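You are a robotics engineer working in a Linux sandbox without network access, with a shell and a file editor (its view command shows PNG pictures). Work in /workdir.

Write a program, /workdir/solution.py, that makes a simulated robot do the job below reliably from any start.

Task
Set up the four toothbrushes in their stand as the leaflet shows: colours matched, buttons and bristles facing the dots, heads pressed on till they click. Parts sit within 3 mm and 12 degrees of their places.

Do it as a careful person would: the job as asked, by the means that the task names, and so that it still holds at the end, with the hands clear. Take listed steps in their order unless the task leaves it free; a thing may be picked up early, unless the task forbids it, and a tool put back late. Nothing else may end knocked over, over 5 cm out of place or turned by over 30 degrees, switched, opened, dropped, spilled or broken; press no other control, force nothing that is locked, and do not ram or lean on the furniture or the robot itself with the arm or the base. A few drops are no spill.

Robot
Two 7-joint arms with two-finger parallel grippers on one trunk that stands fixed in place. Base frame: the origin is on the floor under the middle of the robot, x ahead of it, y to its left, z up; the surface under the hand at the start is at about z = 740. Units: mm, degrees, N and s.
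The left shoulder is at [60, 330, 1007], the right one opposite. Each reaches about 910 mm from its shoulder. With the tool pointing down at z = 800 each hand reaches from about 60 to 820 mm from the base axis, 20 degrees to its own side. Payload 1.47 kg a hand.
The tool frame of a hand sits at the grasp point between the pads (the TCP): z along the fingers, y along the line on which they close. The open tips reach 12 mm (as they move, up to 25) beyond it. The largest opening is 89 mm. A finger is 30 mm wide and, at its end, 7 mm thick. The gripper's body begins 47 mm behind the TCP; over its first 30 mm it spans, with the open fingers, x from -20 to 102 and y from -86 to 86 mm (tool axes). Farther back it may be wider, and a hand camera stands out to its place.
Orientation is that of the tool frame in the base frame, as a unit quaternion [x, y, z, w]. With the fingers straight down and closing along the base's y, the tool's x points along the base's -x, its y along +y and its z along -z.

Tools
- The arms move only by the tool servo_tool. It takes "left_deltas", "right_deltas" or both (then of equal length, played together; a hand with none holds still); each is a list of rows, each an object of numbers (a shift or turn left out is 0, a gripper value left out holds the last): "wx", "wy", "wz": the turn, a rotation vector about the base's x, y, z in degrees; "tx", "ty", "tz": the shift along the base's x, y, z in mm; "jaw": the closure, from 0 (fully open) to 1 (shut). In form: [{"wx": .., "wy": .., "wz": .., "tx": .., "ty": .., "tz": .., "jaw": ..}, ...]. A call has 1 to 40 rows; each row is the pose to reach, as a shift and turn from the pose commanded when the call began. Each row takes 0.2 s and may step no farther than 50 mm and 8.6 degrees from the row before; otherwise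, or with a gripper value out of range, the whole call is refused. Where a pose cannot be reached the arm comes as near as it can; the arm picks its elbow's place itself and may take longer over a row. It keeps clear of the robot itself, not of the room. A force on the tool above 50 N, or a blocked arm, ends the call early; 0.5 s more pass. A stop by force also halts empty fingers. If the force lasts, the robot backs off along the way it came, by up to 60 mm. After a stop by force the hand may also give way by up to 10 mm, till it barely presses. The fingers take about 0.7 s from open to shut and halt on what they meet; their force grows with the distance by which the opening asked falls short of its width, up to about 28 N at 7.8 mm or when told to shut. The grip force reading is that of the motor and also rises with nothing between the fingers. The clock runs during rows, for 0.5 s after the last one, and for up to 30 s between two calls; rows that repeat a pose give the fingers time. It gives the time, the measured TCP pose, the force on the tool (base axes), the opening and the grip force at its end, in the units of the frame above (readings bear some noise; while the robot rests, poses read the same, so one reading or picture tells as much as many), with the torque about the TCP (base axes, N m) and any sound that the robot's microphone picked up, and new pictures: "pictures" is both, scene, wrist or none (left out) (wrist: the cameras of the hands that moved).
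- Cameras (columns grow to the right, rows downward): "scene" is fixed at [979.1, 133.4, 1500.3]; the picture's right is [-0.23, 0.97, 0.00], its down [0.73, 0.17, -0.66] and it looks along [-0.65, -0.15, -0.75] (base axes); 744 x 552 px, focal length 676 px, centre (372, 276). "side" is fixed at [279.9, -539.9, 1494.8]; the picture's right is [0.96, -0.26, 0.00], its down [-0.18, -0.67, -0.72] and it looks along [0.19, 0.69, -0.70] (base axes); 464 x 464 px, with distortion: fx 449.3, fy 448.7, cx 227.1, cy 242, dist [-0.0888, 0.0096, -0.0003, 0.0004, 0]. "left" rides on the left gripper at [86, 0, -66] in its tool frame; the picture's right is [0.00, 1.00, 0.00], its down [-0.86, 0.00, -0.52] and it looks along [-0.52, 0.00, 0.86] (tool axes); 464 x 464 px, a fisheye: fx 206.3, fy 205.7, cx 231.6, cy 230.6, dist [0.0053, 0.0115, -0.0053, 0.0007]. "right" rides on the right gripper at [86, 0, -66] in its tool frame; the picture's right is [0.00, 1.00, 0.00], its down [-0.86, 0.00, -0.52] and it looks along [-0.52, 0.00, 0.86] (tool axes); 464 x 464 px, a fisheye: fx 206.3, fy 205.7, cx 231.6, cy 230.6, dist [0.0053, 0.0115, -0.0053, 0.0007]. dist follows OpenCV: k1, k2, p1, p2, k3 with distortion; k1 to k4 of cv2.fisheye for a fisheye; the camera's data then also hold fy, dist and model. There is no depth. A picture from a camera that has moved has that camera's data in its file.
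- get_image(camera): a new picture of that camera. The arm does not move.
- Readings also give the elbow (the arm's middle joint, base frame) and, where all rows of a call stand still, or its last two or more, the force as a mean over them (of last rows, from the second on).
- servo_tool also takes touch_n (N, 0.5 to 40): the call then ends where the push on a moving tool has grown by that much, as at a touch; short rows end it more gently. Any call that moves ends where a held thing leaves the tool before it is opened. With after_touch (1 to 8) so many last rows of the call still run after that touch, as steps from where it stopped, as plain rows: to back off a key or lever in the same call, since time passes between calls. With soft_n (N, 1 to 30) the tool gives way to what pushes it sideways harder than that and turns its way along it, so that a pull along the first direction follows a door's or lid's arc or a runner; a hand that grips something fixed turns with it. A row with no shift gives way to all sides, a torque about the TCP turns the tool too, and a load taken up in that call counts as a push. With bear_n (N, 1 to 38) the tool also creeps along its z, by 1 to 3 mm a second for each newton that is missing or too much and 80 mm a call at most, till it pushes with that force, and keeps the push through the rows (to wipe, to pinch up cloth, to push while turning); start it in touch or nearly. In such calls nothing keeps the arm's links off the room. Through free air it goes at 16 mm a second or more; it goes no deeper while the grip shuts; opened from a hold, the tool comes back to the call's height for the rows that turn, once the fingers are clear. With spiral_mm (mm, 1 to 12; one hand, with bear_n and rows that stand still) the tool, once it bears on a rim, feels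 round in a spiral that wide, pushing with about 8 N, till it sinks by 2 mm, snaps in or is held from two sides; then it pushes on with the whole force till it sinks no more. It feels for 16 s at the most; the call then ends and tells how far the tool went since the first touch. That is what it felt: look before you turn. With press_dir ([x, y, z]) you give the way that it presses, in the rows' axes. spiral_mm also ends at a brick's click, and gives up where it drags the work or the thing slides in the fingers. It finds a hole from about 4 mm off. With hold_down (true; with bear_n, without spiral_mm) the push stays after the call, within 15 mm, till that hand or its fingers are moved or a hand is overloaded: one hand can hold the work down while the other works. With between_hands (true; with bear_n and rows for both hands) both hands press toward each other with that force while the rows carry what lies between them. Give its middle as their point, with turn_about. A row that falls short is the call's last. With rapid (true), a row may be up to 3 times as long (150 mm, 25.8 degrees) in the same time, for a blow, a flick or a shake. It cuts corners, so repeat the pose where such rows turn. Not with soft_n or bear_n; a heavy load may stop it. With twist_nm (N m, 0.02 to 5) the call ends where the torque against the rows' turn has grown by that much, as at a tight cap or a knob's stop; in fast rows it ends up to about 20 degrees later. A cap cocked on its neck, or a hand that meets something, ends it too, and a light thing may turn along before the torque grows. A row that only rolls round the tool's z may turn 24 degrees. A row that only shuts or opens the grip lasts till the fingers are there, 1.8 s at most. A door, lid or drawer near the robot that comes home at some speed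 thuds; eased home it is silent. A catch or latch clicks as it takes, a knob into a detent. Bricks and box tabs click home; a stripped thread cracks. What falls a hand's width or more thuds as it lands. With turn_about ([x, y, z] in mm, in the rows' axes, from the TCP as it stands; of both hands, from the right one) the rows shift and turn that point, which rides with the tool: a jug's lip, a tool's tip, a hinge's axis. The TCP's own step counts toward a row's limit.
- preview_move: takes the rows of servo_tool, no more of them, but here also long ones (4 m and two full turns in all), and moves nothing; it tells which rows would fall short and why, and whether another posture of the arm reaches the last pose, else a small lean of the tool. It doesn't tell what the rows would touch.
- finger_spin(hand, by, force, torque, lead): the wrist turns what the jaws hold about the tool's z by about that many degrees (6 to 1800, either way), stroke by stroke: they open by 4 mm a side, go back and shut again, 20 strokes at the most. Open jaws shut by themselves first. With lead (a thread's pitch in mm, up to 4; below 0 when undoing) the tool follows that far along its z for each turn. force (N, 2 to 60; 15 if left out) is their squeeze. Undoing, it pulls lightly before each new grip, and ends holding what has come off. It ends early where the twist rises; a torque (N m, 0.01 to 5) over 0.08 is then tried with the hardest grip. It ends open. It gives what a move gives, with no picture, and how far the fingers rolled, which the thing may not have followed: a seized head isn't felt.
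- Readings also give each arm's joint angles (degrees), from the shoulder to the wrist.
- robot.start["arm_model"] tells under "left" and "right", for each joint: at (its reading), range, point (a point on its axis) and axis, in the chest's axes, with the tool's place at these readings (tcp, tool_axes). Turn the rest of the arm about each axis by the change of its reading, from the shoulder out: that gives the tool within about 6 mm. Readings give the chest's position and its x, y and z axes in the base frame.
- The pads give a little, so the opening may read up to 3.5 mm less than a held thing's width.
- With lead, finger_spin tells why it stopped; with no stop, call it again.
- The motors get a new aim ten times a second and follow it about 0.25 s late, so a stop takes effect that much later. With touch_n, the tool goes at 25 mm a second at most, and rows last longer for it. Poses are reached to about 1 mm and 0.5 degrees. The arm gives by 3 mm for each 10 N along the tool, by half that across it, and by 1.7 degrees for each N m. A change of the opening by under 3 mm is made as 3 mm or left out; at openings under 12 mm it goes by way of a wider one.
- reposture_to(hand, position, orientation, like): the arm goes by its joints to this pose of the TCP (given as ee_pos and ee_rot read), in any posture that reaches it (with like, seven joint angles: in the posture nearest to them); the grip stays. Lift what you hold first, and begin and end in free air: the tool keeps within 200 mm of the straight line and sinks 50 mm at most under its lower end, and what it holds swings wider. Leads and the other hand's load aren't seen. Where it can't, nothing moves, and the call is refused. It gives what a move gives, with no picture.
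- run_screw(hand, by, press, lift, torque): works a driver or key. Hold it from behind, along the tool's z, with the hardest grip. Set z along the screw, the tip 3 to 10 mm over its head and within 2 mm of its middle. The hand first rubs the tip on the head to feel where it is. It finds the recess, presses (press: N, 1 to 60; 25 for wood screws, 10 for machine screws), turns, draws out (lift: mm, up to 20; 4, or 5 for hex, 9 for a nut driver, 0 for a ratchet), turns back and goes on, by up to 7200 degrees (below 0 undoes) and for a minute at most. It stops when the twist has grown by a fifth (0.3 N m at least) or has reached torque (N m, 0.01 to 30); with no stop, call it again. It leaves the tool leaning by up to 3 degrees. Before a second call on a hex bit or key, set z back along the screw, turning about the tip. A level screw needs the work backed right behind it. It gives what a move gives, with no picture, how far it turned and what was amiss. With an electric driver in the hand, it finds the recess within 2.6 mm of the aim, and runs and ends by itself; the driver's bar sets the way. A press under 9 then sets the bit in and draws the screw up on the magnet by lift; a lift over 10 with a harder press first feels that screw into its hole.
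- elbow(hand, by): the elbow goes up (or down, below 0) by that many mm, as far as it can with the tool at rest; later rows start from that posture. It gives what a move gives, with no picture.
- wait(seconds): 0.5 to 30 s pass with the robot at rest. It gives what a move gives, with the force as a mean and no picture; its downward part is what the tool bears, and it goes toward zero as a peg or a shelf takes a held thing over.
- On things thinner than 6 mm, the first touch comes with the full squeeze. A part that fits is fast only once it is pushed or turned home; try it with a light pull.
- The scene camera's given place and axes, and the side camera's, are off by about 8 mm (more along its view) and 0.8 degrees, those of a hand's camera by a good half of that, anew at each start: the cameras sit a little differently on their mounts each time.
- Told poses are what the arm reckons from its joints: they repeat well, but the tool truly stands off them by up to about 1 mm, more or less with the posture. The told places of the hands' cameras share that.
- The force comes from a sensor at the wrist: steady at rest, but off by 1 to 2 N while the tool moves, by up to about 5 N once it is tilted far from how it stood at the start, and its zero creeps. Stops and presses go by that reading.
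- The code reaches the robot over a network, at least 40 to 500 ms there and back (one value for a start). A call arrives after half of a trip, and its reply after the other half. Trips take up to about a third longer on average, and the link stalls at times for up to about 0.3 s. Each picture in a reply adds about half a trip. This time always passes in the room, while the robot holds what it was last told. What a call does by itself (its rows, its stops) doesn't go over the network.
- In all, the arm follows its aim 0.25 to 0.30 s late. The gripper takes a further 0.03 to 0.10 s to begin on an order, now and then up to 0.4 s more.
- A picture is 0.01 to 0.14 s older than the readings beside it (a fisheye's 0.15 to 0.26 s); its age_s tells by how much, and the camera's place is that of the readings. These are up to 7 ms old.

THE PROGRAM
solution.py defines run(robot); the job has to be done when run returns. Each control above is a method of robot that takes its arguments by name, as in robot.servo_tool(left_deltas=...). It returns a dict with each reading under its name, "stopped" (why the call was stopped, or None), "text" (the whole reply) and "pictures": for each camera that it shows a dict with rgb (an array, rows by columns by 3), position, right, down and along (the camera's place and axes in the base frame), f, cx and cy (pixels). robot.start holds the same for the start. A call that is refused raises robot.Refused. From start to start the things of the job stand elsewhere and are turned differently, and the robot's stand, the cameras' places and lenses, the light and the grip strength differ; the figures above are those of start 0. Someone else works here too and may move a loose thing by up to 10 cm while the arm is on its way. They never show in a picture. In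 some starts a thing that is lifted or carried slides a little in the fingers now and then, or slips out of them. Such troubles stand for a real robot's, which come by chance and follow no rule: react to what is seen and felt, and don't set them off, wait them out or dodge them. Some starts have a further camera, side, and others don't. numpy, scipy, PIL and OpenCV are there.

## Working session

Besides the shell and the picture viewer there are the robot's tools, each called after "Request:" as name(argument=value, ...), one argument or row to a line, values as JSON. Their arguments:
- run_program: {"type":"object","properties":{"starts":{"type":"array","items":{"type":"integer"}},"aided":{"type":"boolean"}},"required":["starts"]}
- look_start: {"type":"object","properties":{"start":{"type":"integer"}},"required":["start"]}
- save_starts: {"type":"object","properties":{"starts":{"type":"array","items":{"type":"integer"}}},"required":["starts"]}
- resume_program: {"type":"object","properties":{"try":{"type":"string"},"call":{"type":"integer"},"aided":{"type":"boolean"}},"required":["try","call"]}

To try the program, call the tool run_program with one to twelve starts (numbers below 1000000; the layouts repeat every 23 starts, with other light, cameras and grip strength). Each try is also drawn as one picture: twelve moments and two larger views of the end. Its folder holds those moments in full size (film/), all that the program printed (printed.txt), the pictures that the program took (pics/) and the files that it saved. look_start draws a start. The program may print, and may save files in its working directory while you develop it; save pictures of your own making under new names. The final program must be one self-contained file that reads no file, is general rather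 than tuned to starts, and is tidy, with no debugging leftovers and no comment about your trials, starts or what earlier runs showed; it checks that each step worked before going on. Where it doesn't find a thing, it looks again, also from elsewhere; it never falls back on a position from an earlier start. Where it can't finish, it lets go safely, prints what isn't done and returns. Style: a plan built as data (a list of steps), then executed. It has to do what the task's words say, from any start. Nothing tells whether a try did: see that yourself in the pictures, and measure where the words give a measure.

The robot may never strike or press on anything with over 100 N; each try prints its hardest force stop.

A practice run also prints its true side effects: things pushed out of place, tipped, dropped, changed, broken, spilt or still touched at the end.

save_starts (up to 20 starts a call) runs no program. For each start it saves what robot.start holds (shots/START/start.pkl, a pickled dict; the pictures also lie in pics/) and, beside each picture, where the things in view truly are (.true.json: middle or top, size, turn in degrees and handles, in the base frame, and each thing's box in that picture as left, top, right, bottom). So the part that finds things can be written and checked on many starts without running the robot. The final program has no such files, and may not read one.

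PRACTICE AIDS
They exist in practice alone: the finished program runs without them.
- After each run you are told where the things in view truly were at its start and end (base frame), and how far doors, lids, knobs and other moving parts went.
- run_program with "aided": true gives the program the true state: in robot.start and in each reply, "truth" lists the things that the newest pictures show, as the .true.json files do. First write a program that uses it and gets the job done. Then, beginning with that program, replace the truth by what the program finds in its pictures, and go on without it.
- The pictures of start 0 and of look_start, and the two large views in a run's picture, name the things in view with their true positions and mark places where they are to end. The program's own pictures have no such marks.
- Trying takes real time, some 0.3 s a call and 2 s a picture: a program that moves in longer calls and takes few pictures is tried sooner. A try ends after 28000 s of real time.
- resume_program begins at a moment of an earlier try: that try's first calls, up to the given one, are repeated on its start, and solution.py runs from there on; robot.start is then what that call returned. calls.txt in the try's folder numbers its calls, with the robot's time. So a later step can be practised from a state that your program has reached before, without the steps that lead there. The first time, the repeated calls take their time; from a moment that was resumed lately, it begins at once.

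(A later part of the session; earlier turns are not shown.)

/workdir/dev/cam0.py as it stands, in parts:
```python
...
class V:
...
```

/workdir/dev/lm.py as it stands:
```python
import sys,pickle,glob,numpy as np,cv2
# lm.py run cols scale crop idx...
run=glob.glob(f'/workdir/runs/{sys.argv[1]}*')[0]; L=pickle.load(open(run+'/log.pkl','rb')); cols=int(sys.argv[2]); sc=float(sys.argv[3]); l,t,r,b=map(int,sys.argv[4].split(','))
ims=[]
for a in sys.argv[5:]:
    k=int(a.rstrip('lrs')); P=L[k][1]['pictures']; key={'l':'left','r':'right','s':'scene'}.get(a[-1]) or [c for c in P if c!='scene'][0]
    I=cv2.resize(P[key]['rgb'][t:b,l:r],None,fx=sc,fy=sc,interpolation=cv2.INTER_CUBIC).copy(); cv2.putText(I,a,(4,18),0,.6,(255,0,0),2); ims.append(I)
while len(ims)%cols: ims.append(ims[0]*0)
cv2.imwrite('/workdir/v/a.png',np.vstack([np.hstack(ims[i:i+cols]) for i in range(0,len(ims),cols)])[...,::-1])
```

View /workdir/start0/pics/000_scene.png

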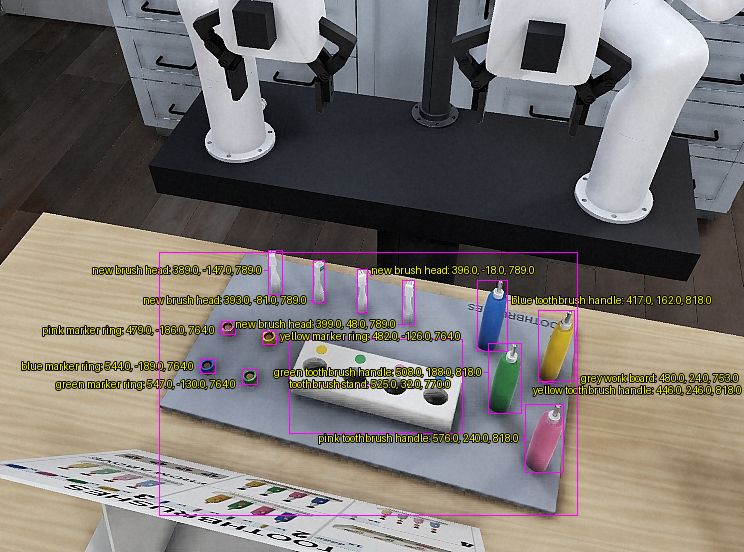

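```bash
cd /workdir; grep -E "^---|stand|board" v/all.txt | cut -c1-150; python3 - <<'E'
import pickle
s=pickle.load(open('shots/3/start.pkl','rb'))
print(s['arm_model'])
print({k:v for k,v in s.items() if k not in('pictures','arm_model','text')})
E
```

```text
--- 0 [359.5, 154.6, 1086.3] [374.6, -111.3, 1082.8] [-0.2, -0.1, 1007.1] ['scene', 'right', 'left', 'side'] [ 979.1  133.4 1500.3] 676.5 (552, 744, 3
   grey work board [480.0, 24.0, 753.0] [500.0, 280.0, 26.0] -93.0 [740.0, 766.0]
   toothbrush stand [525.0, 32.0, 770.0] [208.0, 68.0, 36.0] -93.0 [752.0, 788.0]
--- 1 [376.4, 109.3, 1090.7] [399.8, -232.7, 1080.0] [-0.2, -0.1, 1007.0] ['scene', 'right', 'left', 'side'] [ 494.6  638.4 1435.1] 758.3 (552, 744, 3
   toothbrush stand [695.0, -47.0, 770.0] [208.0, 68.0, 36.0] 149.0 [752.0, 788.0]
--- 2 [431.2, 168.1, 1025.2] [404.9, -223.6, 1082.0] [-0.1, 0.0, 1006.9] ['scene', 'right', 'left', 'side'] [ 471.8  525.8 1529.2] 758.3 (552, 744, 3)
   grey work board [594.0, -16.0, 753.0] [500.0, 280.0, 26.0] -96.0 [740.0, 766.0]
   toothbrush stand [634.0, -41.0, 770.0] [208.0, 68.0, 36.0] -133.0 [752.0, 788.0]
--- 3 [410.2, 214.2, 1068.8] [481.1, -114.9, 1002.7] [-0.0, -0.1, 1007.0] ['scene', 'right', 'left', 'side'] [ 201.2  698.8 1325. ] 758.3 (552, 744, 3
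   grey work board [565.0, 70.0, 753.0] [500.0, 280.0, 26.0] -93.0 [740.0, 766.0]
   toothbrush stand [619.0, 92.0, 770.0] [208.0, 68.0, 36.0] 55.0 [752.0, 788.0]
--- 4 [453.7, 91.2, 1015.7] [381.8, -261.8, 1059.8] [0.1, -0.1, 1007.0] ['scene', 'right', 'left', 'side'] [ 881.6 -386.8 1597.4] 613.2 (552, 744, 3) 
   grey work board [555.0, -57.0, 753.0] [500.0, 280.0, 26.0] -90.0 [740.0, 766.0]
   toothbrush stand [600.0, -46.0, 770.0] [208.0, 68.0, 36.0] -90.0 [752.0, 788.0]
--- 5 [399.2, 235.2, 1079.4] [382.0, -85.8, 1108.2] [0.0, -0.1, 1007.0] ['scene', 'right', 'left', 'side'] [ 378.9 -415.5 1569.2] 714.1 (552, 744, 3) 
   grey work board [581.0, 78.0, 753.0] [500.0, 280.0, 26.0] -89.0 [740.0, 766.0]
   toothbrush stand [613.0, 78.0, 770.0] [208.0, 68.0, 36.0] -124.0 [752.0, 788.0]
--- 6 [355.2, 164.9, 1097.1] [424.6, -184.5, 1016.2] [-0.2, 0.0, 1007.1] ['scene', 'right', 'left', 'side'] [ 222.   618.4 1413.8] 758.3 (552, 744, 3)
   grey work board [530.0, 22.0, 753.0] [500.0, 280.0, 26.0] -87.0 [740.0, 766.0]
   toothbrush stand [575.0, 34.0, 770.0] [208.0, 68.0, 36.0] -87.0 [752.0, 788.0]
--- 7 [442.0, 138.0, 1059.8] [394.4, -241.2, 1110.5] [0.1, -0.0, 1006.9] ['scene', 'right', 'left', 'side'] [ 493.3 -539.3 1570.4] 696.2 (552, 744, 3)
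   grey work board [649.0, -48.0, 753.0] [500.0, 280.0, 26.0] -85.0 [740.0, 766.0]
   toothbrush stand [693.0, -34.0, 770.0] [208.0, 68.0, 36.0] -85.0 [752.0, 788.0]
--- 8 [445.8, 124.3, 1052.3] [495.4, -241.2, 1009.5] [0.1, -0.0, 1007.1] ['scene', 'right', 'left', 'side'] [ 451.   577.8 1492. ] 731.6 (552, 744, 3)
   grey work board [592.0, -22.0, 753.0] [500.0, 280.0, 26.0] -85.0 [740.0, 766.0]
   toothbrush stand [636.0, -7.0, 770.0] [208.0, 68.0, 36.0] -85.0 [752.0, 788.0]
--- 9 [420.8, 192.5, 1039.2] [379.0, -99.5, 1071.3] [-0.0, 0.1, 1007.0] ['scene', 'right', 'left', 'side'] [1023.  -164.8 1457.1] 624.3 (552, 744, 3) 
   grey work board [513.0, 70.0, 753.0] [500.0, 280.0, 26.0] -92.0 [740.0, 766.0]
   toothbrush stand [558.0, 78.0, 770.0] [208.0, 68.0, 36.0] -92.0 [752.0, 788.0]
--- 10 [376.3, 108.6, 1103.3] [417.8, -199.3, 1042.7] [0.2, -0.1, 1006.9] ['scene', 'right', 'left', 'side'] [ 412.9  495.5 1566.5] 737.0 (552, 744, 3
   grey work board [578.0, -17.0, 753.0] [500.0, 280.0, 26.0] -93.0 [740.0, 766.0]
   toothbrush stand [619.0, -24.0, 770.0] [208.0, 68.0, 36.0] 42.0 [752.0, 788.0]
--- 11 [375.2, 111.9, 1092.4] [342.7, -189.3, 1111.6] [-0.0, 0.1, 1007.0] ['scene', 'right', 'left', 'side'] [ 318.4 -615.7 1500.2] 718.0 (552, 744, 3
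   grey work board [545.0, -46.0, 753.0] [500.0, 280.0, 26.0] -86.0 [740.0, 766.0]
   toothbrush stand [589.0, -23.0, 770.0] [208.0, 68.0, 36.0] -52.0 [752.0, 788.0]
--- 12 [404.5, 223.7, 1076.7] [379.3, -96.7, 1103.8] [-0.0, -0.1, 1006.9] ['scene', 'right', 'left', 'side'] [ 406.1 -591.2 1456. ] 706.2 (552, 744, 3
   grey work board [500.0, 47.0, 753.0] [500.0, 280.0, 26.0] -92.0 [740.0, 766.0]
   toothbrush stand [545.0, 56.0, 770.0] [208.0, 68.0, 36.0] -92.0 [752.0, 788.0]
--- 13 [375.0, 112.2, 1094.1] [435.1, -288.0, 1040.9] [-0.0, -0.1, 1007.1] ['scene', 'right', 'left', 'side'] [ 271.3 -787.9 1361.4] 758.3 (552, 744, 
   grey work board [499.0, -77.0, 753.0] [500.0, 280.0, 26.0] -88.0 [740.0, 766.0]
   toothbrush stand [555.0, -83.0, 770.0] [208.0, 68.0, 36.0] 140.0 [752.0, 788.0]
--- 14 [443.1, 134.1, 1029.3] [371.5, -125.0, 1072.2] [0.1, -0.1, 1006.9] ['scene', 'right', 'left', 'side'] [ 261.  -564.1 1446.2] 693.6 (552, 744, 3
   grey work board [520.0, 0.0, 753.0] [500.0, 280.0, 26.0] -90.0 [740.0, 766.0]
   toothbrush stand [565.0, 10.0, 770.0] [208.0, 68.0, 36.0] -90.0 [752.0, 788.0]
--- 15 [381.3, 90.5, 1093.0] [355.4, -164.6, 1094.4] [-0.0, -0.1, 1006.8] ['scene', 'right', 'left', 'side'] [ 428.7  518.6 1491.3] 747.0 (552, 744, 3
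   grey work board [582.0, -51.0, 753.0] [500.0, 280.0, 26.0] -91.0 [740.0, 766.0]
   toothbrush stand [614.0, -65.0, 770.0] [208.0, 68.0, 36.0] 91.0 [752.0, 788.0]
--- 16 [365.4, 140.8, 1109.0] [362.3, -147.7, 1091.8] [-0.1, 0.1, 1007.0] ['scene', 'right', 'left', 'side'] [ 127.   614.3 1356.2] 758.3 (552, 744, 3
   grey work board [525.0, -19.0, 753.0] [500.0, 280.0, 26.0] -88.0 [740.0, 766.0]
   toothbrush stand [523.0, -23.0, 770.0] [208.0, 68.0, 36.0] 85.0 [752.0, 788.0]
--- 17 [421.2, 191.7, 1076.0] [412.9, -209.8, 1022.5] [0.0, 0.1, 1006.9] ['scene', 'right', 'left', 'side'] [ 407.9  653.7 1417.2] 742.7 (552, 744, 3)
   grey work board [548.0, 18.0, 753.0] [500.0, 280.0, 26.0] -88.0 [740.0, 766.0]
   toothbrush stand [593.0, 30.0, 770.0] [208.0, 68.0, 36.0] -88.0 [752.0, 788.0]
--- 18 [409.2, 216.8, 1024.6] [456.3, -76.3, 1006.0] [-0.1, -0.1, 1007.1] ['scene', 'right', 'left', 'side'] [ 712.8  480.6 1635.3] 758.3 (552, 744, 3
   grey work board [506.0, 101.0, 753.0] [500.0, 280.0, 26.0] -93.0 [740.0, 766.0]
   toothbrush stand [553.0, 53.0, 770.0] [208.0, 68.0, 36.0] 146.0 [752.0, 788.0]
--- 19 [404.9, 533.8, 1059.8] [375.3, -271.1, 1073.4] [0.0, -0.0, 1006.9] ['scene', 'right', 'left', 'side'] [ 238.8 -653.8 1386.4] 734.2 (552, 744, 3
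   toothbrush stand [685.0, -122.0, 770.0] [208.0, 68.0, 36.0] -89.0 [752.0, 788.0]
--- 20 [385.3, 72.1, 1058.9] [389.9, -247.8, 1060.3] [0.1, 0.2, 1007.1] ['scene', 'right', 'left', 'side'] [ 379.5  530.  1391.1] 758.3 (552, 744, 3) 
   grey work board [554.0, -121.0, 753.0] [500.0, 280.0, 26.0] -89.0 [740.0, 766.0]
   toothbrush stand [613.0, -135.0, 770.0] [208.0, 68.0, 36.0] -54.0 [752.0, 788.0]
--- 21 [428.5, 173.5, 1055.4] [463.2, -272.0, 1006.2] [0.1, -0.1, 1006.9] ['scene', 'right', 'left', 'side'] [1042.6 -364.1 1355.5] 654.6 (552, 744, 3
   grey work board [506.0, -43.0, 753.0] [500.0, 280.0, 26.0] -90.0 [740.0, 766.0]
   toothbrush stand [563.0, -44.0, 770.0] [208.0, 68.0, 36.0] 135.0 [752.0, 788.0]
--- 22 [459.2, 657.1, 1059.5] [394.9, -241.5, 1057.1] [-0.0, 0.0, 1007.0] ['scene', 'right', 'left', 'side'] [ 418.9 -378.7 1715.7] 758.3 (552, 744, 3
   toothbrush stand [690.0, -18.0, 770.0] [208.0, 68.0, 36.0] -85.0 [752.0, 788.0]
{'left': {'at': [84.1, -37.28, -47.79, 119.94, -26.7, 87.38, -135.8], 'range': [[-175.0, 175.0], [-116.0, 118.0], [-175.0, 175.0], [-3.0, 181.0], [-175.0, 175.0], [-95.0, 178.0], [-175.0, 175.0]], 'point': [[60.0, 330.0, 0.0], [60.0, 330.0, 0.0], [41.7, 506.5, 233.1], [83.3, 482.6, 254.5], [355.4, 267.3, 308.4], [355.4, 267.3, 308.4], [410.1, 214.3, 211.5]], 'axis': [[0.0, 0.0, -1.0], [0.9947, 0.1029, 0.0], [0.0623, -0.6025, -0.7957], [0.6076, 0.6554, -0.4487], [-0.7172, 0.6954, 0.0445], [0.6961, 0.7179, 0.0002], [-0.0011, 0.0007, 1.0]], 'slides': [False, False, False, False, False, False, False], 'tcp': [410.2, 214.2, 61.7], 'tool_axes': [[-1.0, -0.0016, -0.0011], [-0.0016, 1.0, -0.0007], [0.0011, -0.0007, -1.0]]}, 'right': {'at': [22.24, -0.53, 4.8, 111.62, 0.03, 69.0, -152.93], 'range': [[-175.0, 175.0], [-116.0, 118.0], [-175.0, 175.0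], [-3.0, 181.0], [-175.0, 175.0], [-95.0, 178.0], [-175.0, 175.0]], 'point': [[60.0, -330.0, 0.0], [60.0, -330.0, 0.0], [57.5, -331.0, 293.0], [104.3, -307.1, 293.5], [413.7, -149.2, 242.5], [413.7, -149.2, 242.5], [481.3, -114.8, 145.4]], 'axis': [[0.0, 0.0, 1.0], [-0.3786, 0.9256, 0.0], [-0.0085, -0.0035, 1.0], [-0.4547, 0.8907, -0.0008], [0.8311, 0.424, -0.3599], [-0.4545, 0.8907, -0.0003], [-0.0013, -0.001, -1.0]], 'slides': [False, False, False, False, False, False, False], 'tcp': [481.1, -114.9, -4.4], 'tool_axes': [[-1.0, 0.0007, 0.0013], [0.0007, 1.0, -0.001], [-0.0013, -0.001, -1.0]]}}
{'stopped': None, 't': 0.0, 'left_ee_pos': [410.2, 214.2, 1068.8], 'left_ee_rot': [-0.001, 1.0, 0.0, 0.001], 'left_wrist_force': [0.0, 0.0, 0.0], 'left_moment': [0.0, 0.0, 0.0], 'left_finger_gap': 88.7, 'left_gripper_force': 0.1, 'left_joint angles': [84.1, -37.3, -47.8, 119.9, -26.7, 87.4, -135.8], 'left_elbow': [83.0, 482.9, 1261.9], 'right_ee_pos': [481.1, -114.9, 1002.7], 'right_ee_rot': [0.0, 1.0, -0.001, -0.001], 'right_wrist_force': [0.0, 0.0, 0.0], 'right_moment': [0.0, 0.0, 0.0], 'right_finger_gap': 88.7, 'right_gripper_force': 0.0, 'right_joint angles': [22.2, -0.5, 4.8, 111.6, 0.0, 69.0, -152.9], 'right_elbow': [104.1, -307.0, 1299.9], 'chest position': [-0.0, -0.1, 1007.0], 'chest axes': [[1.0, 0.0, 0.0], [0.0, 1.0, 0.0], [0.0, 0.0, 1.0]]}
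```

```bash
cd /workdir; cat runs/008_start3/out.txt | cut -c1-170; python3 dev/lm.py 008_start3 4 0.85 0,0,464,464 1 2 3 4 6 7 8 9 11 13 14 15
```

```text
0  l t2.4 want[ 400  400 1050] err[ 0.4 -0.9  0.1] F[-0.1, 0.1, 0.0] M[-0.02, -0.02, 0.0] gap88.7 0.0  
1 cal r t4.6 want[ 579.  -18. 1030.] err[ 0.1  0.1 -0.4] F[-0.1, -0.2, -0.2] M[0.03, -0.03, -0.01] gap88.7 0.0  
2 cal r t7.8 want[582.7  39.3 960. ] err[-0.1 -0.1 -0.3] F[0.2, 0.1, -0.2] M[-0.02, 0.03, 0.0] gap45.2 0.0  
3 cal r t11.1 want[571.9  54.1 950. ] err[0.6 0.2 0. ] F[0.0, 0.1, -0.3] M[-0.02, 0.0, 0.0] gap15.2 0.0  
4 cal r t15.3 want[571.9  54.1 950. ] err[ 0.4  0.1 -0.3] F[-0.1, 0.2, -0.2] M[-0.03, -0.02, -0.01] gap88.7 0.1  
5  r t19.1 want[ 400 -400 1050] err[0.7 0.4 0.6] F[-0.1, 0.0, -0.1] M[0.0, -0.02, 0.0] gap88.7 0.1  
6 cal l t22.8 want[ 579.  202. 1030.] err[ 0.4 -0.7 -0.1] F[-0.2, 0.2, -0.1] M[-0.03, -0.02, 0.0] gap88.7 0.0  
7 cal l t26.0 want[629. 112. 960.] err[ 0.1 -0.3  0.2] F[-0.1, 0.0, -0.1] M[0.0, -0.01, -0.01] gap44.8 0.0  
8 cal l t29.2 want[646.2  73.2 950. ] err[ 0.1  0.1 -0.4] F[0.0, 0.0, 0.2] M[-0.01, 0.01, -0.01] gap15.2 0.0  
9 cal l t33.4 want[609. 102. 950.] err[ 0.  -0.7  0.2] F[-0.3, 0.0, -0.1] M[0.0, -0.05, 0.0] gap88.7 0.1  
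10  l t35.5 want[502. 209. 950.] err[ 0.3 -0.2  0.2] F[0.0, 0.4, 0.1] M[-0.04, 0.0, -0.01] gap49.6 0.2  
11 look l t37.2 want[492.6 232.2 925. ] err[ 0.4 -0.6  0.2] F[0.2, 0.2, -0.2] M[-0.04, 0.03, 0.0] gap49.6 0.1  
      blue toothbrush handle [502.0, 209.0, 818.0] yaw-68.0 tilt0 [752.0, 884.0]
12  l t38.4 want[502. 209. 925.] err[ 0.1 -0.2  0.3] F[-0.1, -0.3, 0.3] M[0.03, -0.01, -0.01] gap49.6 0.2  
13 down l t40.5 want[502. 209. 850.] err[-0.6 -0.3  0.2] F[0.0, 0.1, 0.2] M[-0.02, 0.0, 0.0] gap49.6 0.0  
      blue toothbrush handle [502.0, 209.0, 818.0] yaw-68.0 tilt0 [752.0, 884.0]
14 grip l t42.9 want[502. 209. 850.] err[-0.5 -0.3  0.3] F[0.0, 0.1, 0.6] M[0.04, 0.01, 0.0] gap26.8 28.3  
      blue toothbrush handle [501.0, 209.0, 818.0] yaw-68.0 tilt0 [752.0, 884.0]
15 lift l t45.4 want[502. 209. 995.] err[-0.1 -0.2  0.4] F[0.1, 0.3, -0.9] M[-0.05, 0.01, 0.0] gap26.8 27.8  
      blue toothbrush handle [502.0, 209.0, 963.0] yaw-68.0 tilt0 [897.0, 1029.0]
16 carry l t47.8 want[482.  89. 995.] err[-0.1 -0.2 -0.4] F[0.1, 0.0, -0.5] M[-0.01, 0.02, 0.0] gap26.8 28.0  
      blue toothbrush handle [482.0, 89.0, 962.0] yaw-68.0 tilt0 [896.0, 1029.0]
17 carry l t50.3 want[502. 209. 995.] err[ 0.   0.2 -0.1] F[0.2, -0.2, -0.5] M[0.02, 0.03, 0.0] gap26.8 28.5  
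      blue toothbrush handle [502.0, 209.0, 963.0] yaw-68.0 tilt0 [897.0, 1029.0]
18  l t52.3 want[502. 209. 865.] err[-0.1 -0.2 -0.3] F[0.0, 0.1, -0.5] M[-0.01, 0.01, 0.0] gap26.8 27.9  
19  l t54.3 want[502. 209. 847.] err[0.5 0.1 3.1] F[0.1, 0.5, 0.4] M[-0.06, 0.0, 0.0] gap26.8 28.2 stopped in row 5 (left hand): the force on the tool changed by as much 
20  l t56.2 want[502.5 209.1 850.1] err[0.  0.1 0. ] F[0.0, 0.2, 0.1] M[-0.04, 0.01, 0.01] gap49.6 0.0  
21 left l t58.2 want[502. 209. 940.] err[-0.2 -0.7 -0.1] F[0.0, 0.0, -0.3] M[0.01, 0.01, 0.0] gap49.6 0.0  
      blue toothbrush handle [502.0, 209.0, 818.0] yaw-68.0 tilt0 [752.0, 884.0]
22  l t60.2 want[400 400 960] err[-1.3  0.1 -0.6] F[0.4, 0.5, -0.2] M[-0.05, 0.06, 0.0] gap49.6 0.0  
23  l t62.7 want[ 400  400 1050] err[-0.4  0.1  0.1] F[0.0, 0.1, -0.2] M[-0.01, -0.01, 0.0] gap49.6 0.0  
24  r t65.8 want[ 564. -140. 1050.] err[-0.5 -0.8  1. ] F[-0.3, -0.2, -0.7] M[0.04, -0.04, 0.0] gap35.1 0.0  
25 look r t69.3 want[ 564. -115.  840.] err[-0.2  0.3  0. ] F[0.0, -0.3, -0.3] M[0.05, 0.0, 0.0] gap35.1 0.1  
      pink marker ring [564.0, -140.0, 764.0] yaw-93.0 tilt0 [760.0, 768.0]
26  r t70.7 want[ 564. -140.  840.] err[-0.5  0.1  0.1] F[-0.2, -0.2, -0.3] M[0.04, -0.04, 0.0] gap35.1 0.1  
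27 down r t72.8 want[ 564. -140.  786.] err[0.  0.1 0.3] F[0.0, -0.2, -0.4] M[0.05, 0.01, 0.0] gap35.1 0.1  
      pink marker ring [564.0, -140.0, 764.0] yaw-93.0 tilt0 [760.0, 768.0]
28 grip r t75.4 want[ 564. -140.  786.] err[0.  0.1 0.4] F[-0.1, 0.1, -0.5] M[0.0, -0.01, 0.0] gap17.3 28.0  
      pink marker ring [564.0, -139.0, 764.0] yaw-92.0 tilt0 [760.0, 768.0]
29 lift r t77.8 want[ 564. -140.  931.] err[ 0.  -0.4  0.1] F[0.0, 0.1, -0.6] M[-0.01, 0.0, 0.0] gap17.3 28.0  
      pink marker ring [564.0, -140.0, 909.0] yaw-92.0 tilt0 [905.0, 913.0]
30 carry r t80.2 want[544. -20. 931.] err[ 0.   0.2 -0.3] F[0.0, 0.0, -0.3] M[0.02, 0.0, 0.0] gap17.3 27.7  
      pink marker ring [544.0, -19.0, 909.0] yaw-92.0 tilt0 [905.0, 912.0]
31 carry r t82.7 want[ 564. -140.  931.] err[ 0.1  0.2 -0.4] F[0.0, 0.0, -0.6] M[0.02, 0.0, 0.0] gap17.3 28.3  
      pink marker ring [564.0, -139.0, 909.0] yaw-92.0 tilt0 [905.0, 913.0]
32  r t84.5 want[ 564. -140.  801.] err[ 0.3 -0.2  0.2] F[0.0, -0.2, -0.1] M[0.03, 0.01, 0.0] gap17.3 28.2  
33  r t86.6 want[ 564. -140.  783.] err[ 0.3 -0.5  2.9] F[-0.2, -0.2, -0.1] M[0.02, -0.01, 0.0] gap17.3 27.6 stopped in row 5 (right hand): the force on the tool changed 
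34  r t88.4 want[ 564.3 -140.5  785.9] err[ 0.  -0.1  0. ] F[0.0, 0.0, -0.3] M[0.01, 0.01, 0.0] gap35.5 0.0  
35 left r t90.7 want[ 564. -140.  940.] err[-0.5  0.3 -0.2] F[0.1, 0.1, -0.4] M[0.0, 0.01, -0.01] gap35.5 0.2  
      pink marker ring [564.0, -140.0, 764.0] yaw-92.0 tilt0 [760.0, 768.0]
36  r t92.7 want[477. -35. 940.] err[-0.3  0.3  0.1] F[-0.1, 0.0, -0.7] M[0.0, -0.02, 0.0] gap35.5 0.0  
37 look r t94.6 want[488.7 -12.9 870. ] err[-0.7  0.6 -0.2] F[-0.3, 0.0, -0.4] M[0.02, -0.05, -0.02] gap35.5 0.1  
      new brush head [477.0, -35.0, 789.0] yaw-118.0 tilt0 [752.0, 827.0]
38  r t95.8 want[477. -35. 870.] err[-0.7  0.8 -0.2] F[-0.1, -0.1, -0.8] M[0.02, 0.01, 0.0] gap35.5 0.1  
39 down r t97.9 want[477. -35. 795.] err[ 0.   0.4 -0.1] F[0.1, -0.2, -0.1] M[0.04, 0.01, -0.01] gap35.5 0.0  
      new brush head [477.0, -35.0, 789.0] yaw-118.0 tilt0 [752.0, 827.0]
40 grip r t100.5 want[477. -35. 795.] err[0.  0.5 0. ] F[0.0, 0.1, -0.3] M[0.0, 0.0, -0.01] gap13.7 28.1  
      new brush head [478.0, -34.0, 790.0] yaw-118.0 tilt0 [752.0, 827.0]
41 lift r t103.0 want[477. -35. 940.] err[-0.1  0.5  0.1] F[-0.2, 0.0, -0.9] M[0.01, -0.03, -0.01] gap13.7 27.5  
      new brush head [477.0, -34.0, 935.0] yaw-118.0 tilt1 [897.0, 973.0]
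42 carry r t105.4 want[457.  85. 940.] err[-0.9  0.5 -0.3] F[-0.2, -0.1, -0.5] M[0.01, -0.04, 0.0] gap13.7 27.7  
      new brush head [484.0, 94.0, 789.0] yaw-93.0 tilt0 [752.0, 827.0]
      new brush head [456.0, 86.0, 934.0] yaw-118.0 tilt1 [897.0, 972.0]
43 carry r t107.9 want[477. -35. 940.] err[-0.5  0.7 -0.5] F[0.0, 0.1, -0.5] M[-0.01, 0.01, 0.0] gap13.7 28.5  
      new brush head [477.0, -34.0, 934.0] yaw-118.0 tilt1 [897.0, 972.0]
44  r t109.7 want[477. -35. 810.] err[-0.4  0.1 -0.2] F[0.2, 0.1, -0.4] M[-0.02, 0.03, 0.0] gap13.7 28.1  
45  r t111.1 want[477. -35. 792.] err[-0.2  0.9 15.2] F[0.0, -0.3, -0.5] M[0.01, 0.03, -0.01] gap13.7 28.0 stopped in row 3 (right hand): the force on the tool changed by
46  r t113.0 want[476.8 -34.1 807.2] err[0.  0.1 0.1] F[0.1, -0.1, -0.4] M[0.02, 0.02, 0.0] gap35.1 0.1  
47 left r t115.2 want[477. -35. 940.] err[-0.1 -0.3  0.5] F[0.1, -0.3, -0.5] M[0.05, 0.02, -0.01] gap35.1 0.1  
      new brush head [477.0, -35.0, 789.0] yaw-117.0 tilt0 [752.0, 827.0]
```

View /workdir/v/a.png

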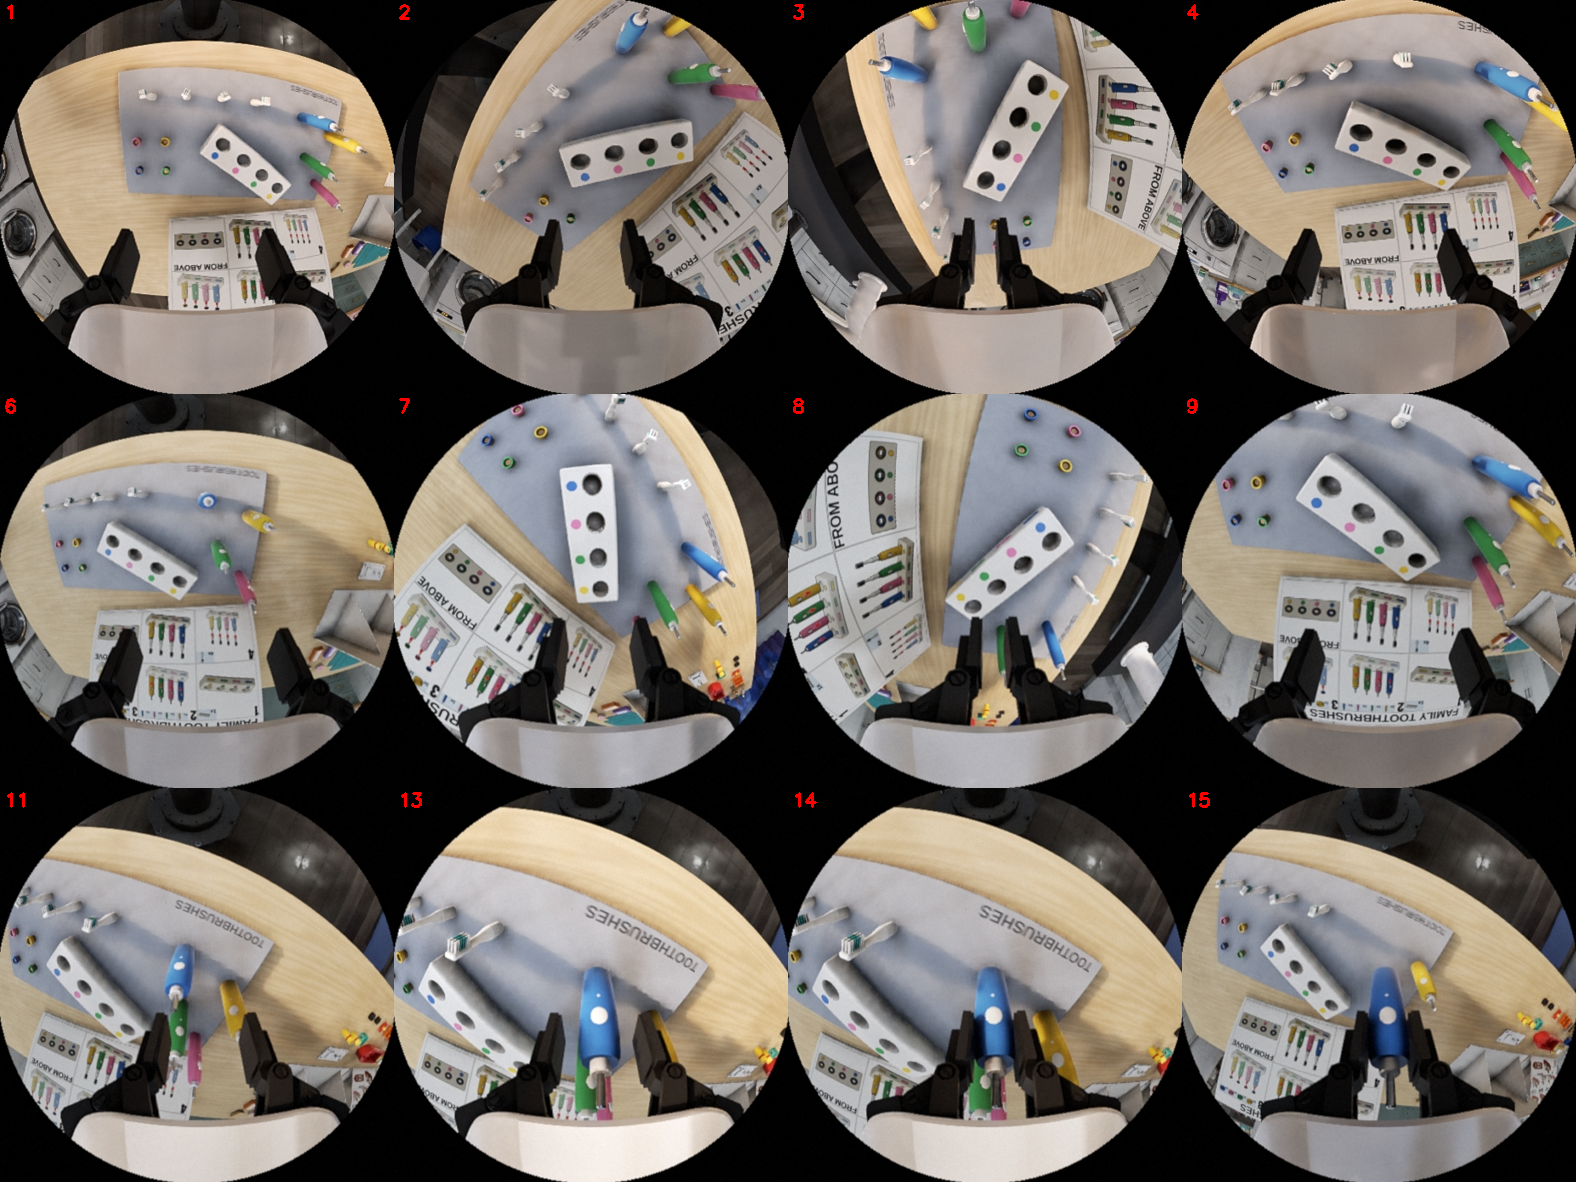

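```bash
cd /workdir; cat > dev/v1.py <<'E'
import sys; sys.path.insert(0,'dev')
from cam0 import *
rows=[]
for s in (1,3,6,10,11):
    L=pickle.load(open(f'runs/008_start{s}/log.pkl','rb'))
    idx=[i for i,(t,o) in enumerate(L) if t=='look'][-1]
    ims=[]
    for i,box in ((idx,(150,150,300,300)),(idx+2,(140,220,330,410)),(idx+4,(140,220,330,410)),(idx+5,(140,220,330,410)),(idx-8,(170,220,290,340))):
        I=L[i][1]['pictures']['right']['rgb']; l,t,r,b=box
        ims.append(cv2.resize(I[t:b,l:r],(310,310),interpolation=cv2.INTER_CUBIC))
    rows.append(np.hstack(ims))
cv2.imwrite('v/a.png',np.vstack(rows[:4])[...,::-1])
E
python3 dev/v1.py
```

```text
(no output)
```

View /workdir/v/a.png

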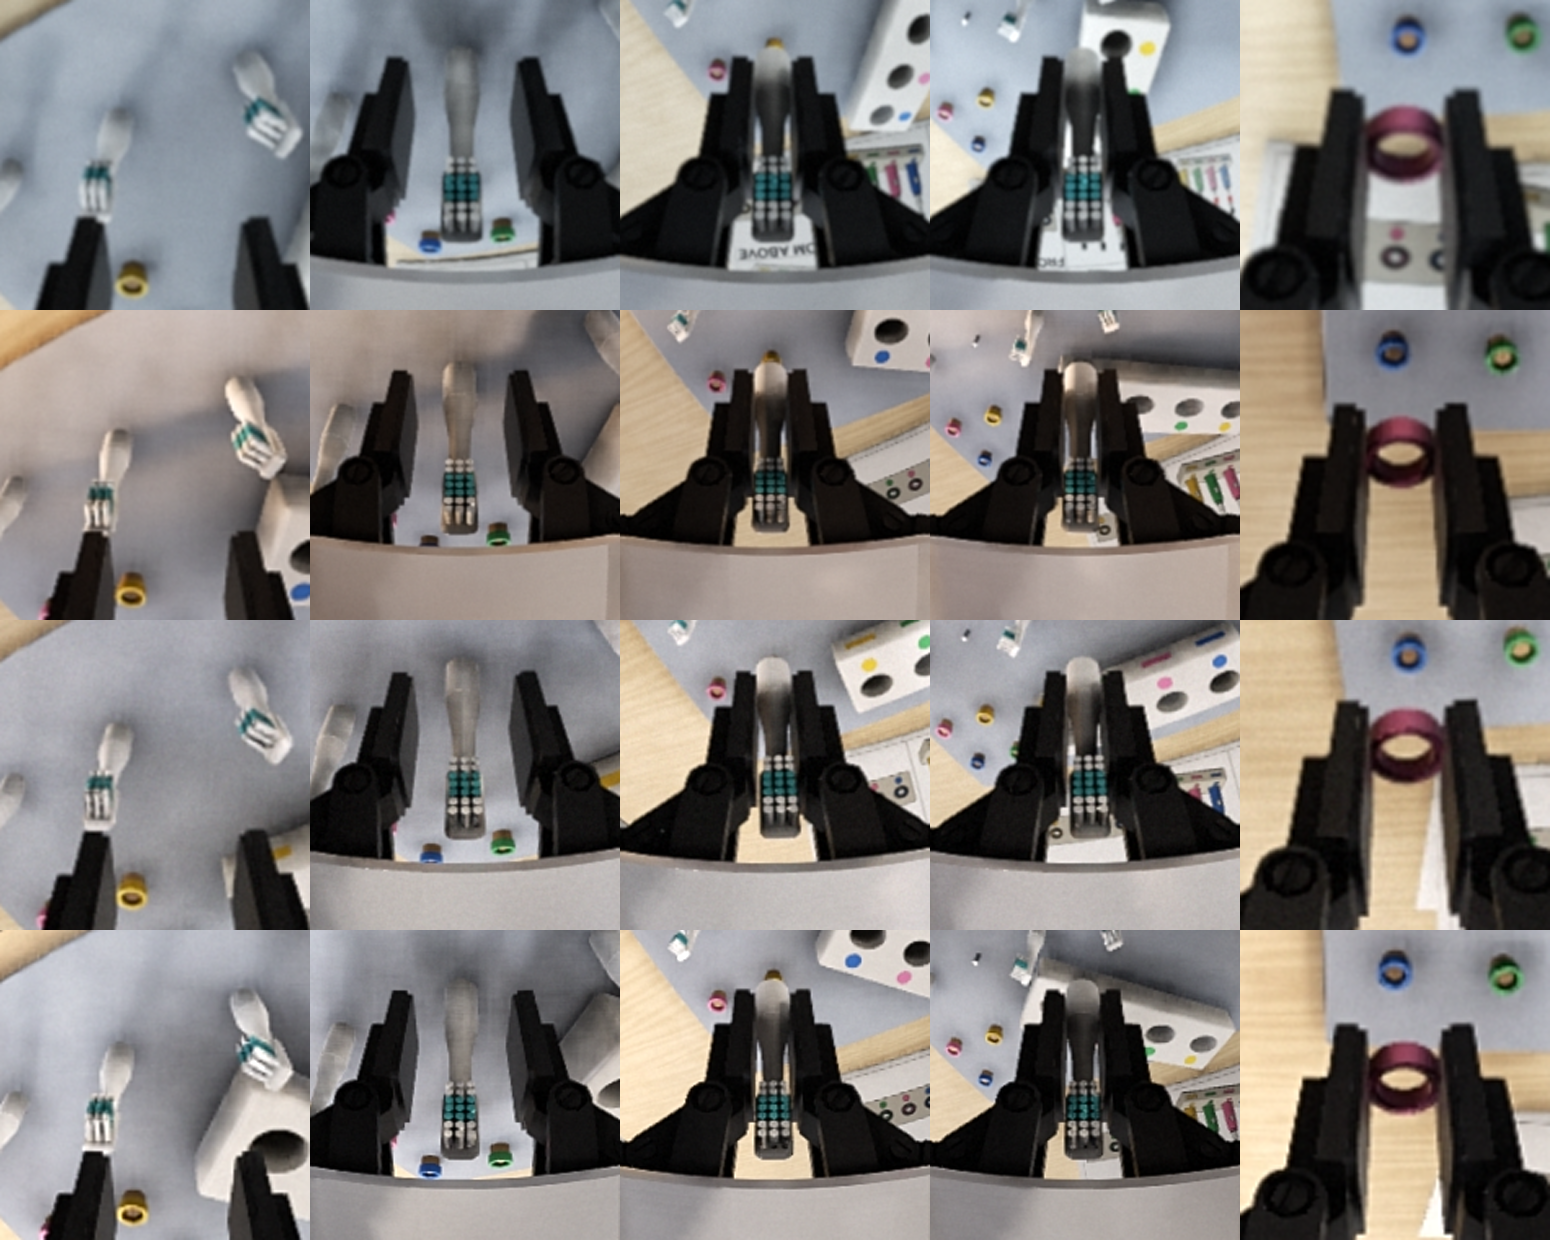

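```bash
cd /workdir
cat > dev/c1.py <<'E'
import sys; sys.path.insert(0,'dev')
from cam0 import *
import collections
S=collections.defaultdict(list)
for s in (1,2,3,6,10,11):
    L=pickle.load(open(f'runs/008_start{s}/log.pkl','rb'))
    for t,o in L:
        for h in('left','right'):
            if h in o.get('pictures',{}):
                I=cv2.GaussianBlur(o['pictures'][h]['rgb'],(0,0),.7); hsv=cv2.cvtColor(I.astype(np.float32)/255,cv2.COLOR_RGB2HSV)
                m=hsv[...,2]>.12; S[s].append(hsv[m])
ims=[]
for s in S:
    a=np.concatenate(S[s]); H,_,_=np.histogram2d(a[:,1],a[:,0],bins=(50,180),range=((0,1),(0,360)))
    im=cv2.applyColorMap((np.clip(np.log1p(H)/9,0,1)*255).astype(np.uint8),cv2.COLORMAP_JET); im=cv2.resize(im,None,fx=4,fy=4,interpolation=0)
    for k in range(0,360,30): cv2.putText(im,str(k),(k*2,198),0,.4,(255,255,255)); cv2.line(im,(k*2,0),(k*2,200),(90,90,90))
    for k in range(0,200,40): cv2.line(im,(0,k),(720,k),(90,90,90))
    ims.append(im)
cv2.imwrite('v/a.png',np.vstack([np.hstack(ims[i:i+2]) for i in (0,2,4)]))
E
python3 dev/c1.py
```

```text
(no output)
```

View /workdir/v/a.png

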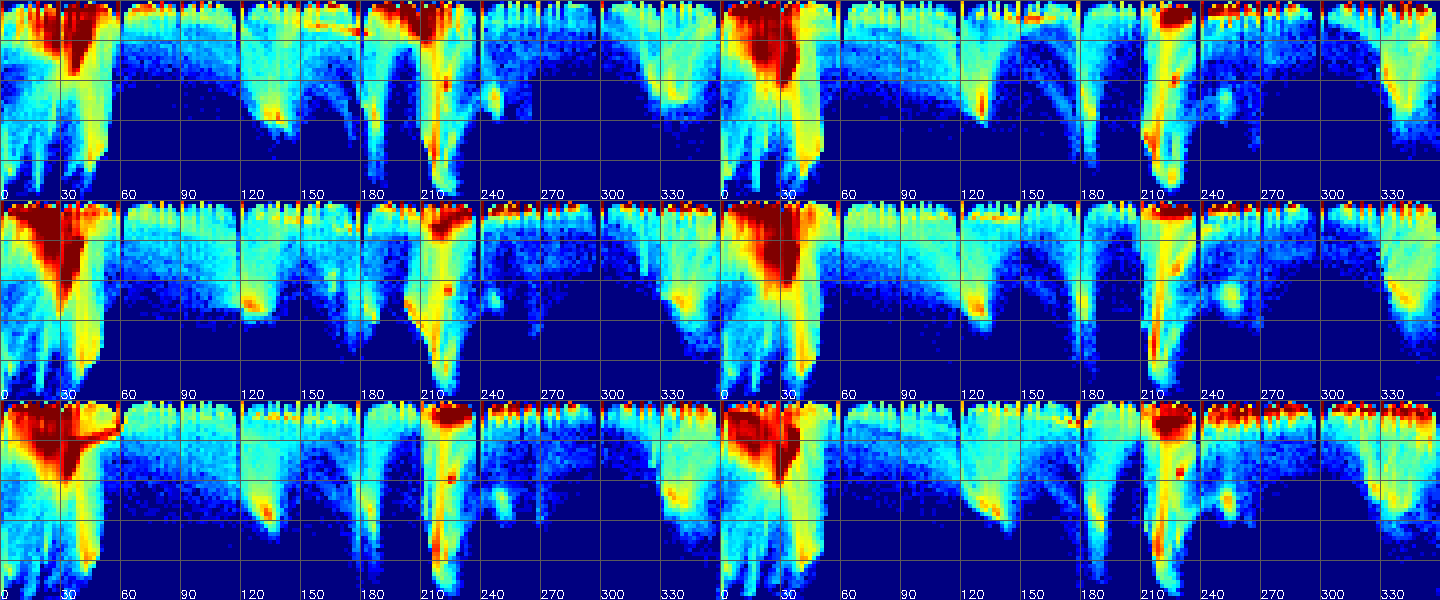

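```bash
cd /workdir; cat > dev/c2.py <<'E'
import sys; sys.path.insert(0,'dev')
from cam0 import *
for s in (1,3,10):
    L=pickle.load(open(f'runs/008_start{s}/log.pkl','rb'))
    for h in('left','right'):
        D=[];W=[];T=[]
        for t,o in L:
            if h in o.get('pictures',{}):
                v=V(o,h); D.append(v.tc-v.te); T.append(v.Rt.T@(v.tc-v.te)); W.append(Rot.from_matrix(v.Rt.T@Rot.from_quat(o[h+'_ee_rot']).as_matrix()).as_rotvec(degrees=True))
        D=np.array(D); print(s,h,D.mean(0),D.std(0),np.mean(T,0),np.std(T,0),np.mean(W,0),np.std(W,0))
    print(D.T)
E
python3 dev/c2.py; ls runs/005_start0 runs/006_start0 runs/007_start0 | head -40; grep -c . runs/00[3-7]_start0/out.txt
```

```text
1 left [-0.22 -0.43 -0.4 ] [0.1  0.13 0.14] [ 0.38 -0.22  0.38] [0.13 0.24 0.15] [-0.01 -0.15  0.07] [0.06 0.05 0.02]
1 right [-1.13 -0.35  0.21] [0.12 0.13 0.14] [ 0.91 -0.59 -0.23] [0.43 0.25 0.12] [-0.04 -0.12  0.02] [0.05 0.05 0.03]
[[-1.05 -1.01 -1.11 -1.12 -0.89 -1.28 -1.28 -1.09 -1.29 -1.08 -1.28 -1.11 -1.23 -1.23 -1.04 -1.13 -1.12 -0.95]
 [-0.44 -0.18 -0.46 -0.48 -0.31 -0.24 -0.23 -0.54 -0.35 -0.36 -0.32 -0.51 -0.19 -0.3  -0.42 -0.09 -0.54 -0.33]
 [ 0.28  0.31  0.03 -0.03  0.08  0.29  0.19  0.28  0.38  0.29 -0.01  0.44  0.22  0.22  0.12  0.11  0.25  0.41]]
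3 left [-0.44  0.38 -0.36] [0.12 0.15 0.17] [0.2  0.5  0.34] [0.26 0.14 0.18] [ 0.03 -0.08 -0.05] [0.04 0.05 0.04]
3 right [0.21 1.22 0.15] [0.18 0.18 0.13] [ 0.15  1.11 -0.15] [0.43 0.4  0.13] [-0.   -0.1  -0.02] [0.06 0.04 0.02]
[[ 0.09  0.27 -0.16  0.11  0.57  0.08  0.09  0.48  0.11  0.19  0.27  0.39  0.01  0.01  0.19  0.31  0.38  0.4 ]
 [ 1.35  1.14  1.19  1.22  1.59  1.02  1.02  1.4   0.98  0.99  1.27  0.93  1.44  1.35  1.22  1.42  1.23  1.24]
 [ 0.38  0.19  0.37  0.31  0.05  0.06  0.07 -0.03  0.2  -0.03  0.06  0.09  0.1   0.1   0.19  0.11  0.38  0.08]]
10 left [ 0.38  0.09 -0.39] [0.19 0.15 0.2 ] [-0.32 -0.13  0.39] [0.21 0.21 0.2 ] [ 0.   -0.12 -0.03] [0.06 0.04 0.06]
10 right [ 0.72 -0.62  0.16] [0.16 0.16 0.11] [-0.79 -0.33 -0.14] [0.22 0.43 0.1 ] [-0.02 -0.11 -0.02] [0.03 0.04 0.05]
[[ 0.84  0.91  0.73  0.77  0.91  0.39  0.49  0.62  0.88  0.71  0.52  0.77  0.65  0.66  0.84  1.03  0.67  0.59]
 [-0.86 -0.61 -0.56 -0.7  -0.63 -0.83 -0.83 -0.48 -0.58 -0.57 -0.6  -0.41 -0.77 -0.86 -0.5  -0.49 -0.31 -0.67]
 [ 0.05  0.45  0.05  0.37  0.06  0.14  0.14  0.07  0.13  0.17  0.28  0.24  0.06  0.07  0.22  0.18  0.15  0.04]]
runs/005_start0:
calls.txt
film
film.png
log.pkl
out.txt
pics
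printed.txt
solution.py

runs/006_start0:
calls.txt
film
film.png
log.pkl
out.txt
pics
printed.txt
solution.py

runs/007_start0:
calls.txt
film
film.png
log.pkl
out.txt
pics
printed.txt
solution.py
runs/005_start0/out.txt:108
runs/006_start0/out.txt:60
runs/007_start0/out.txt:79
```

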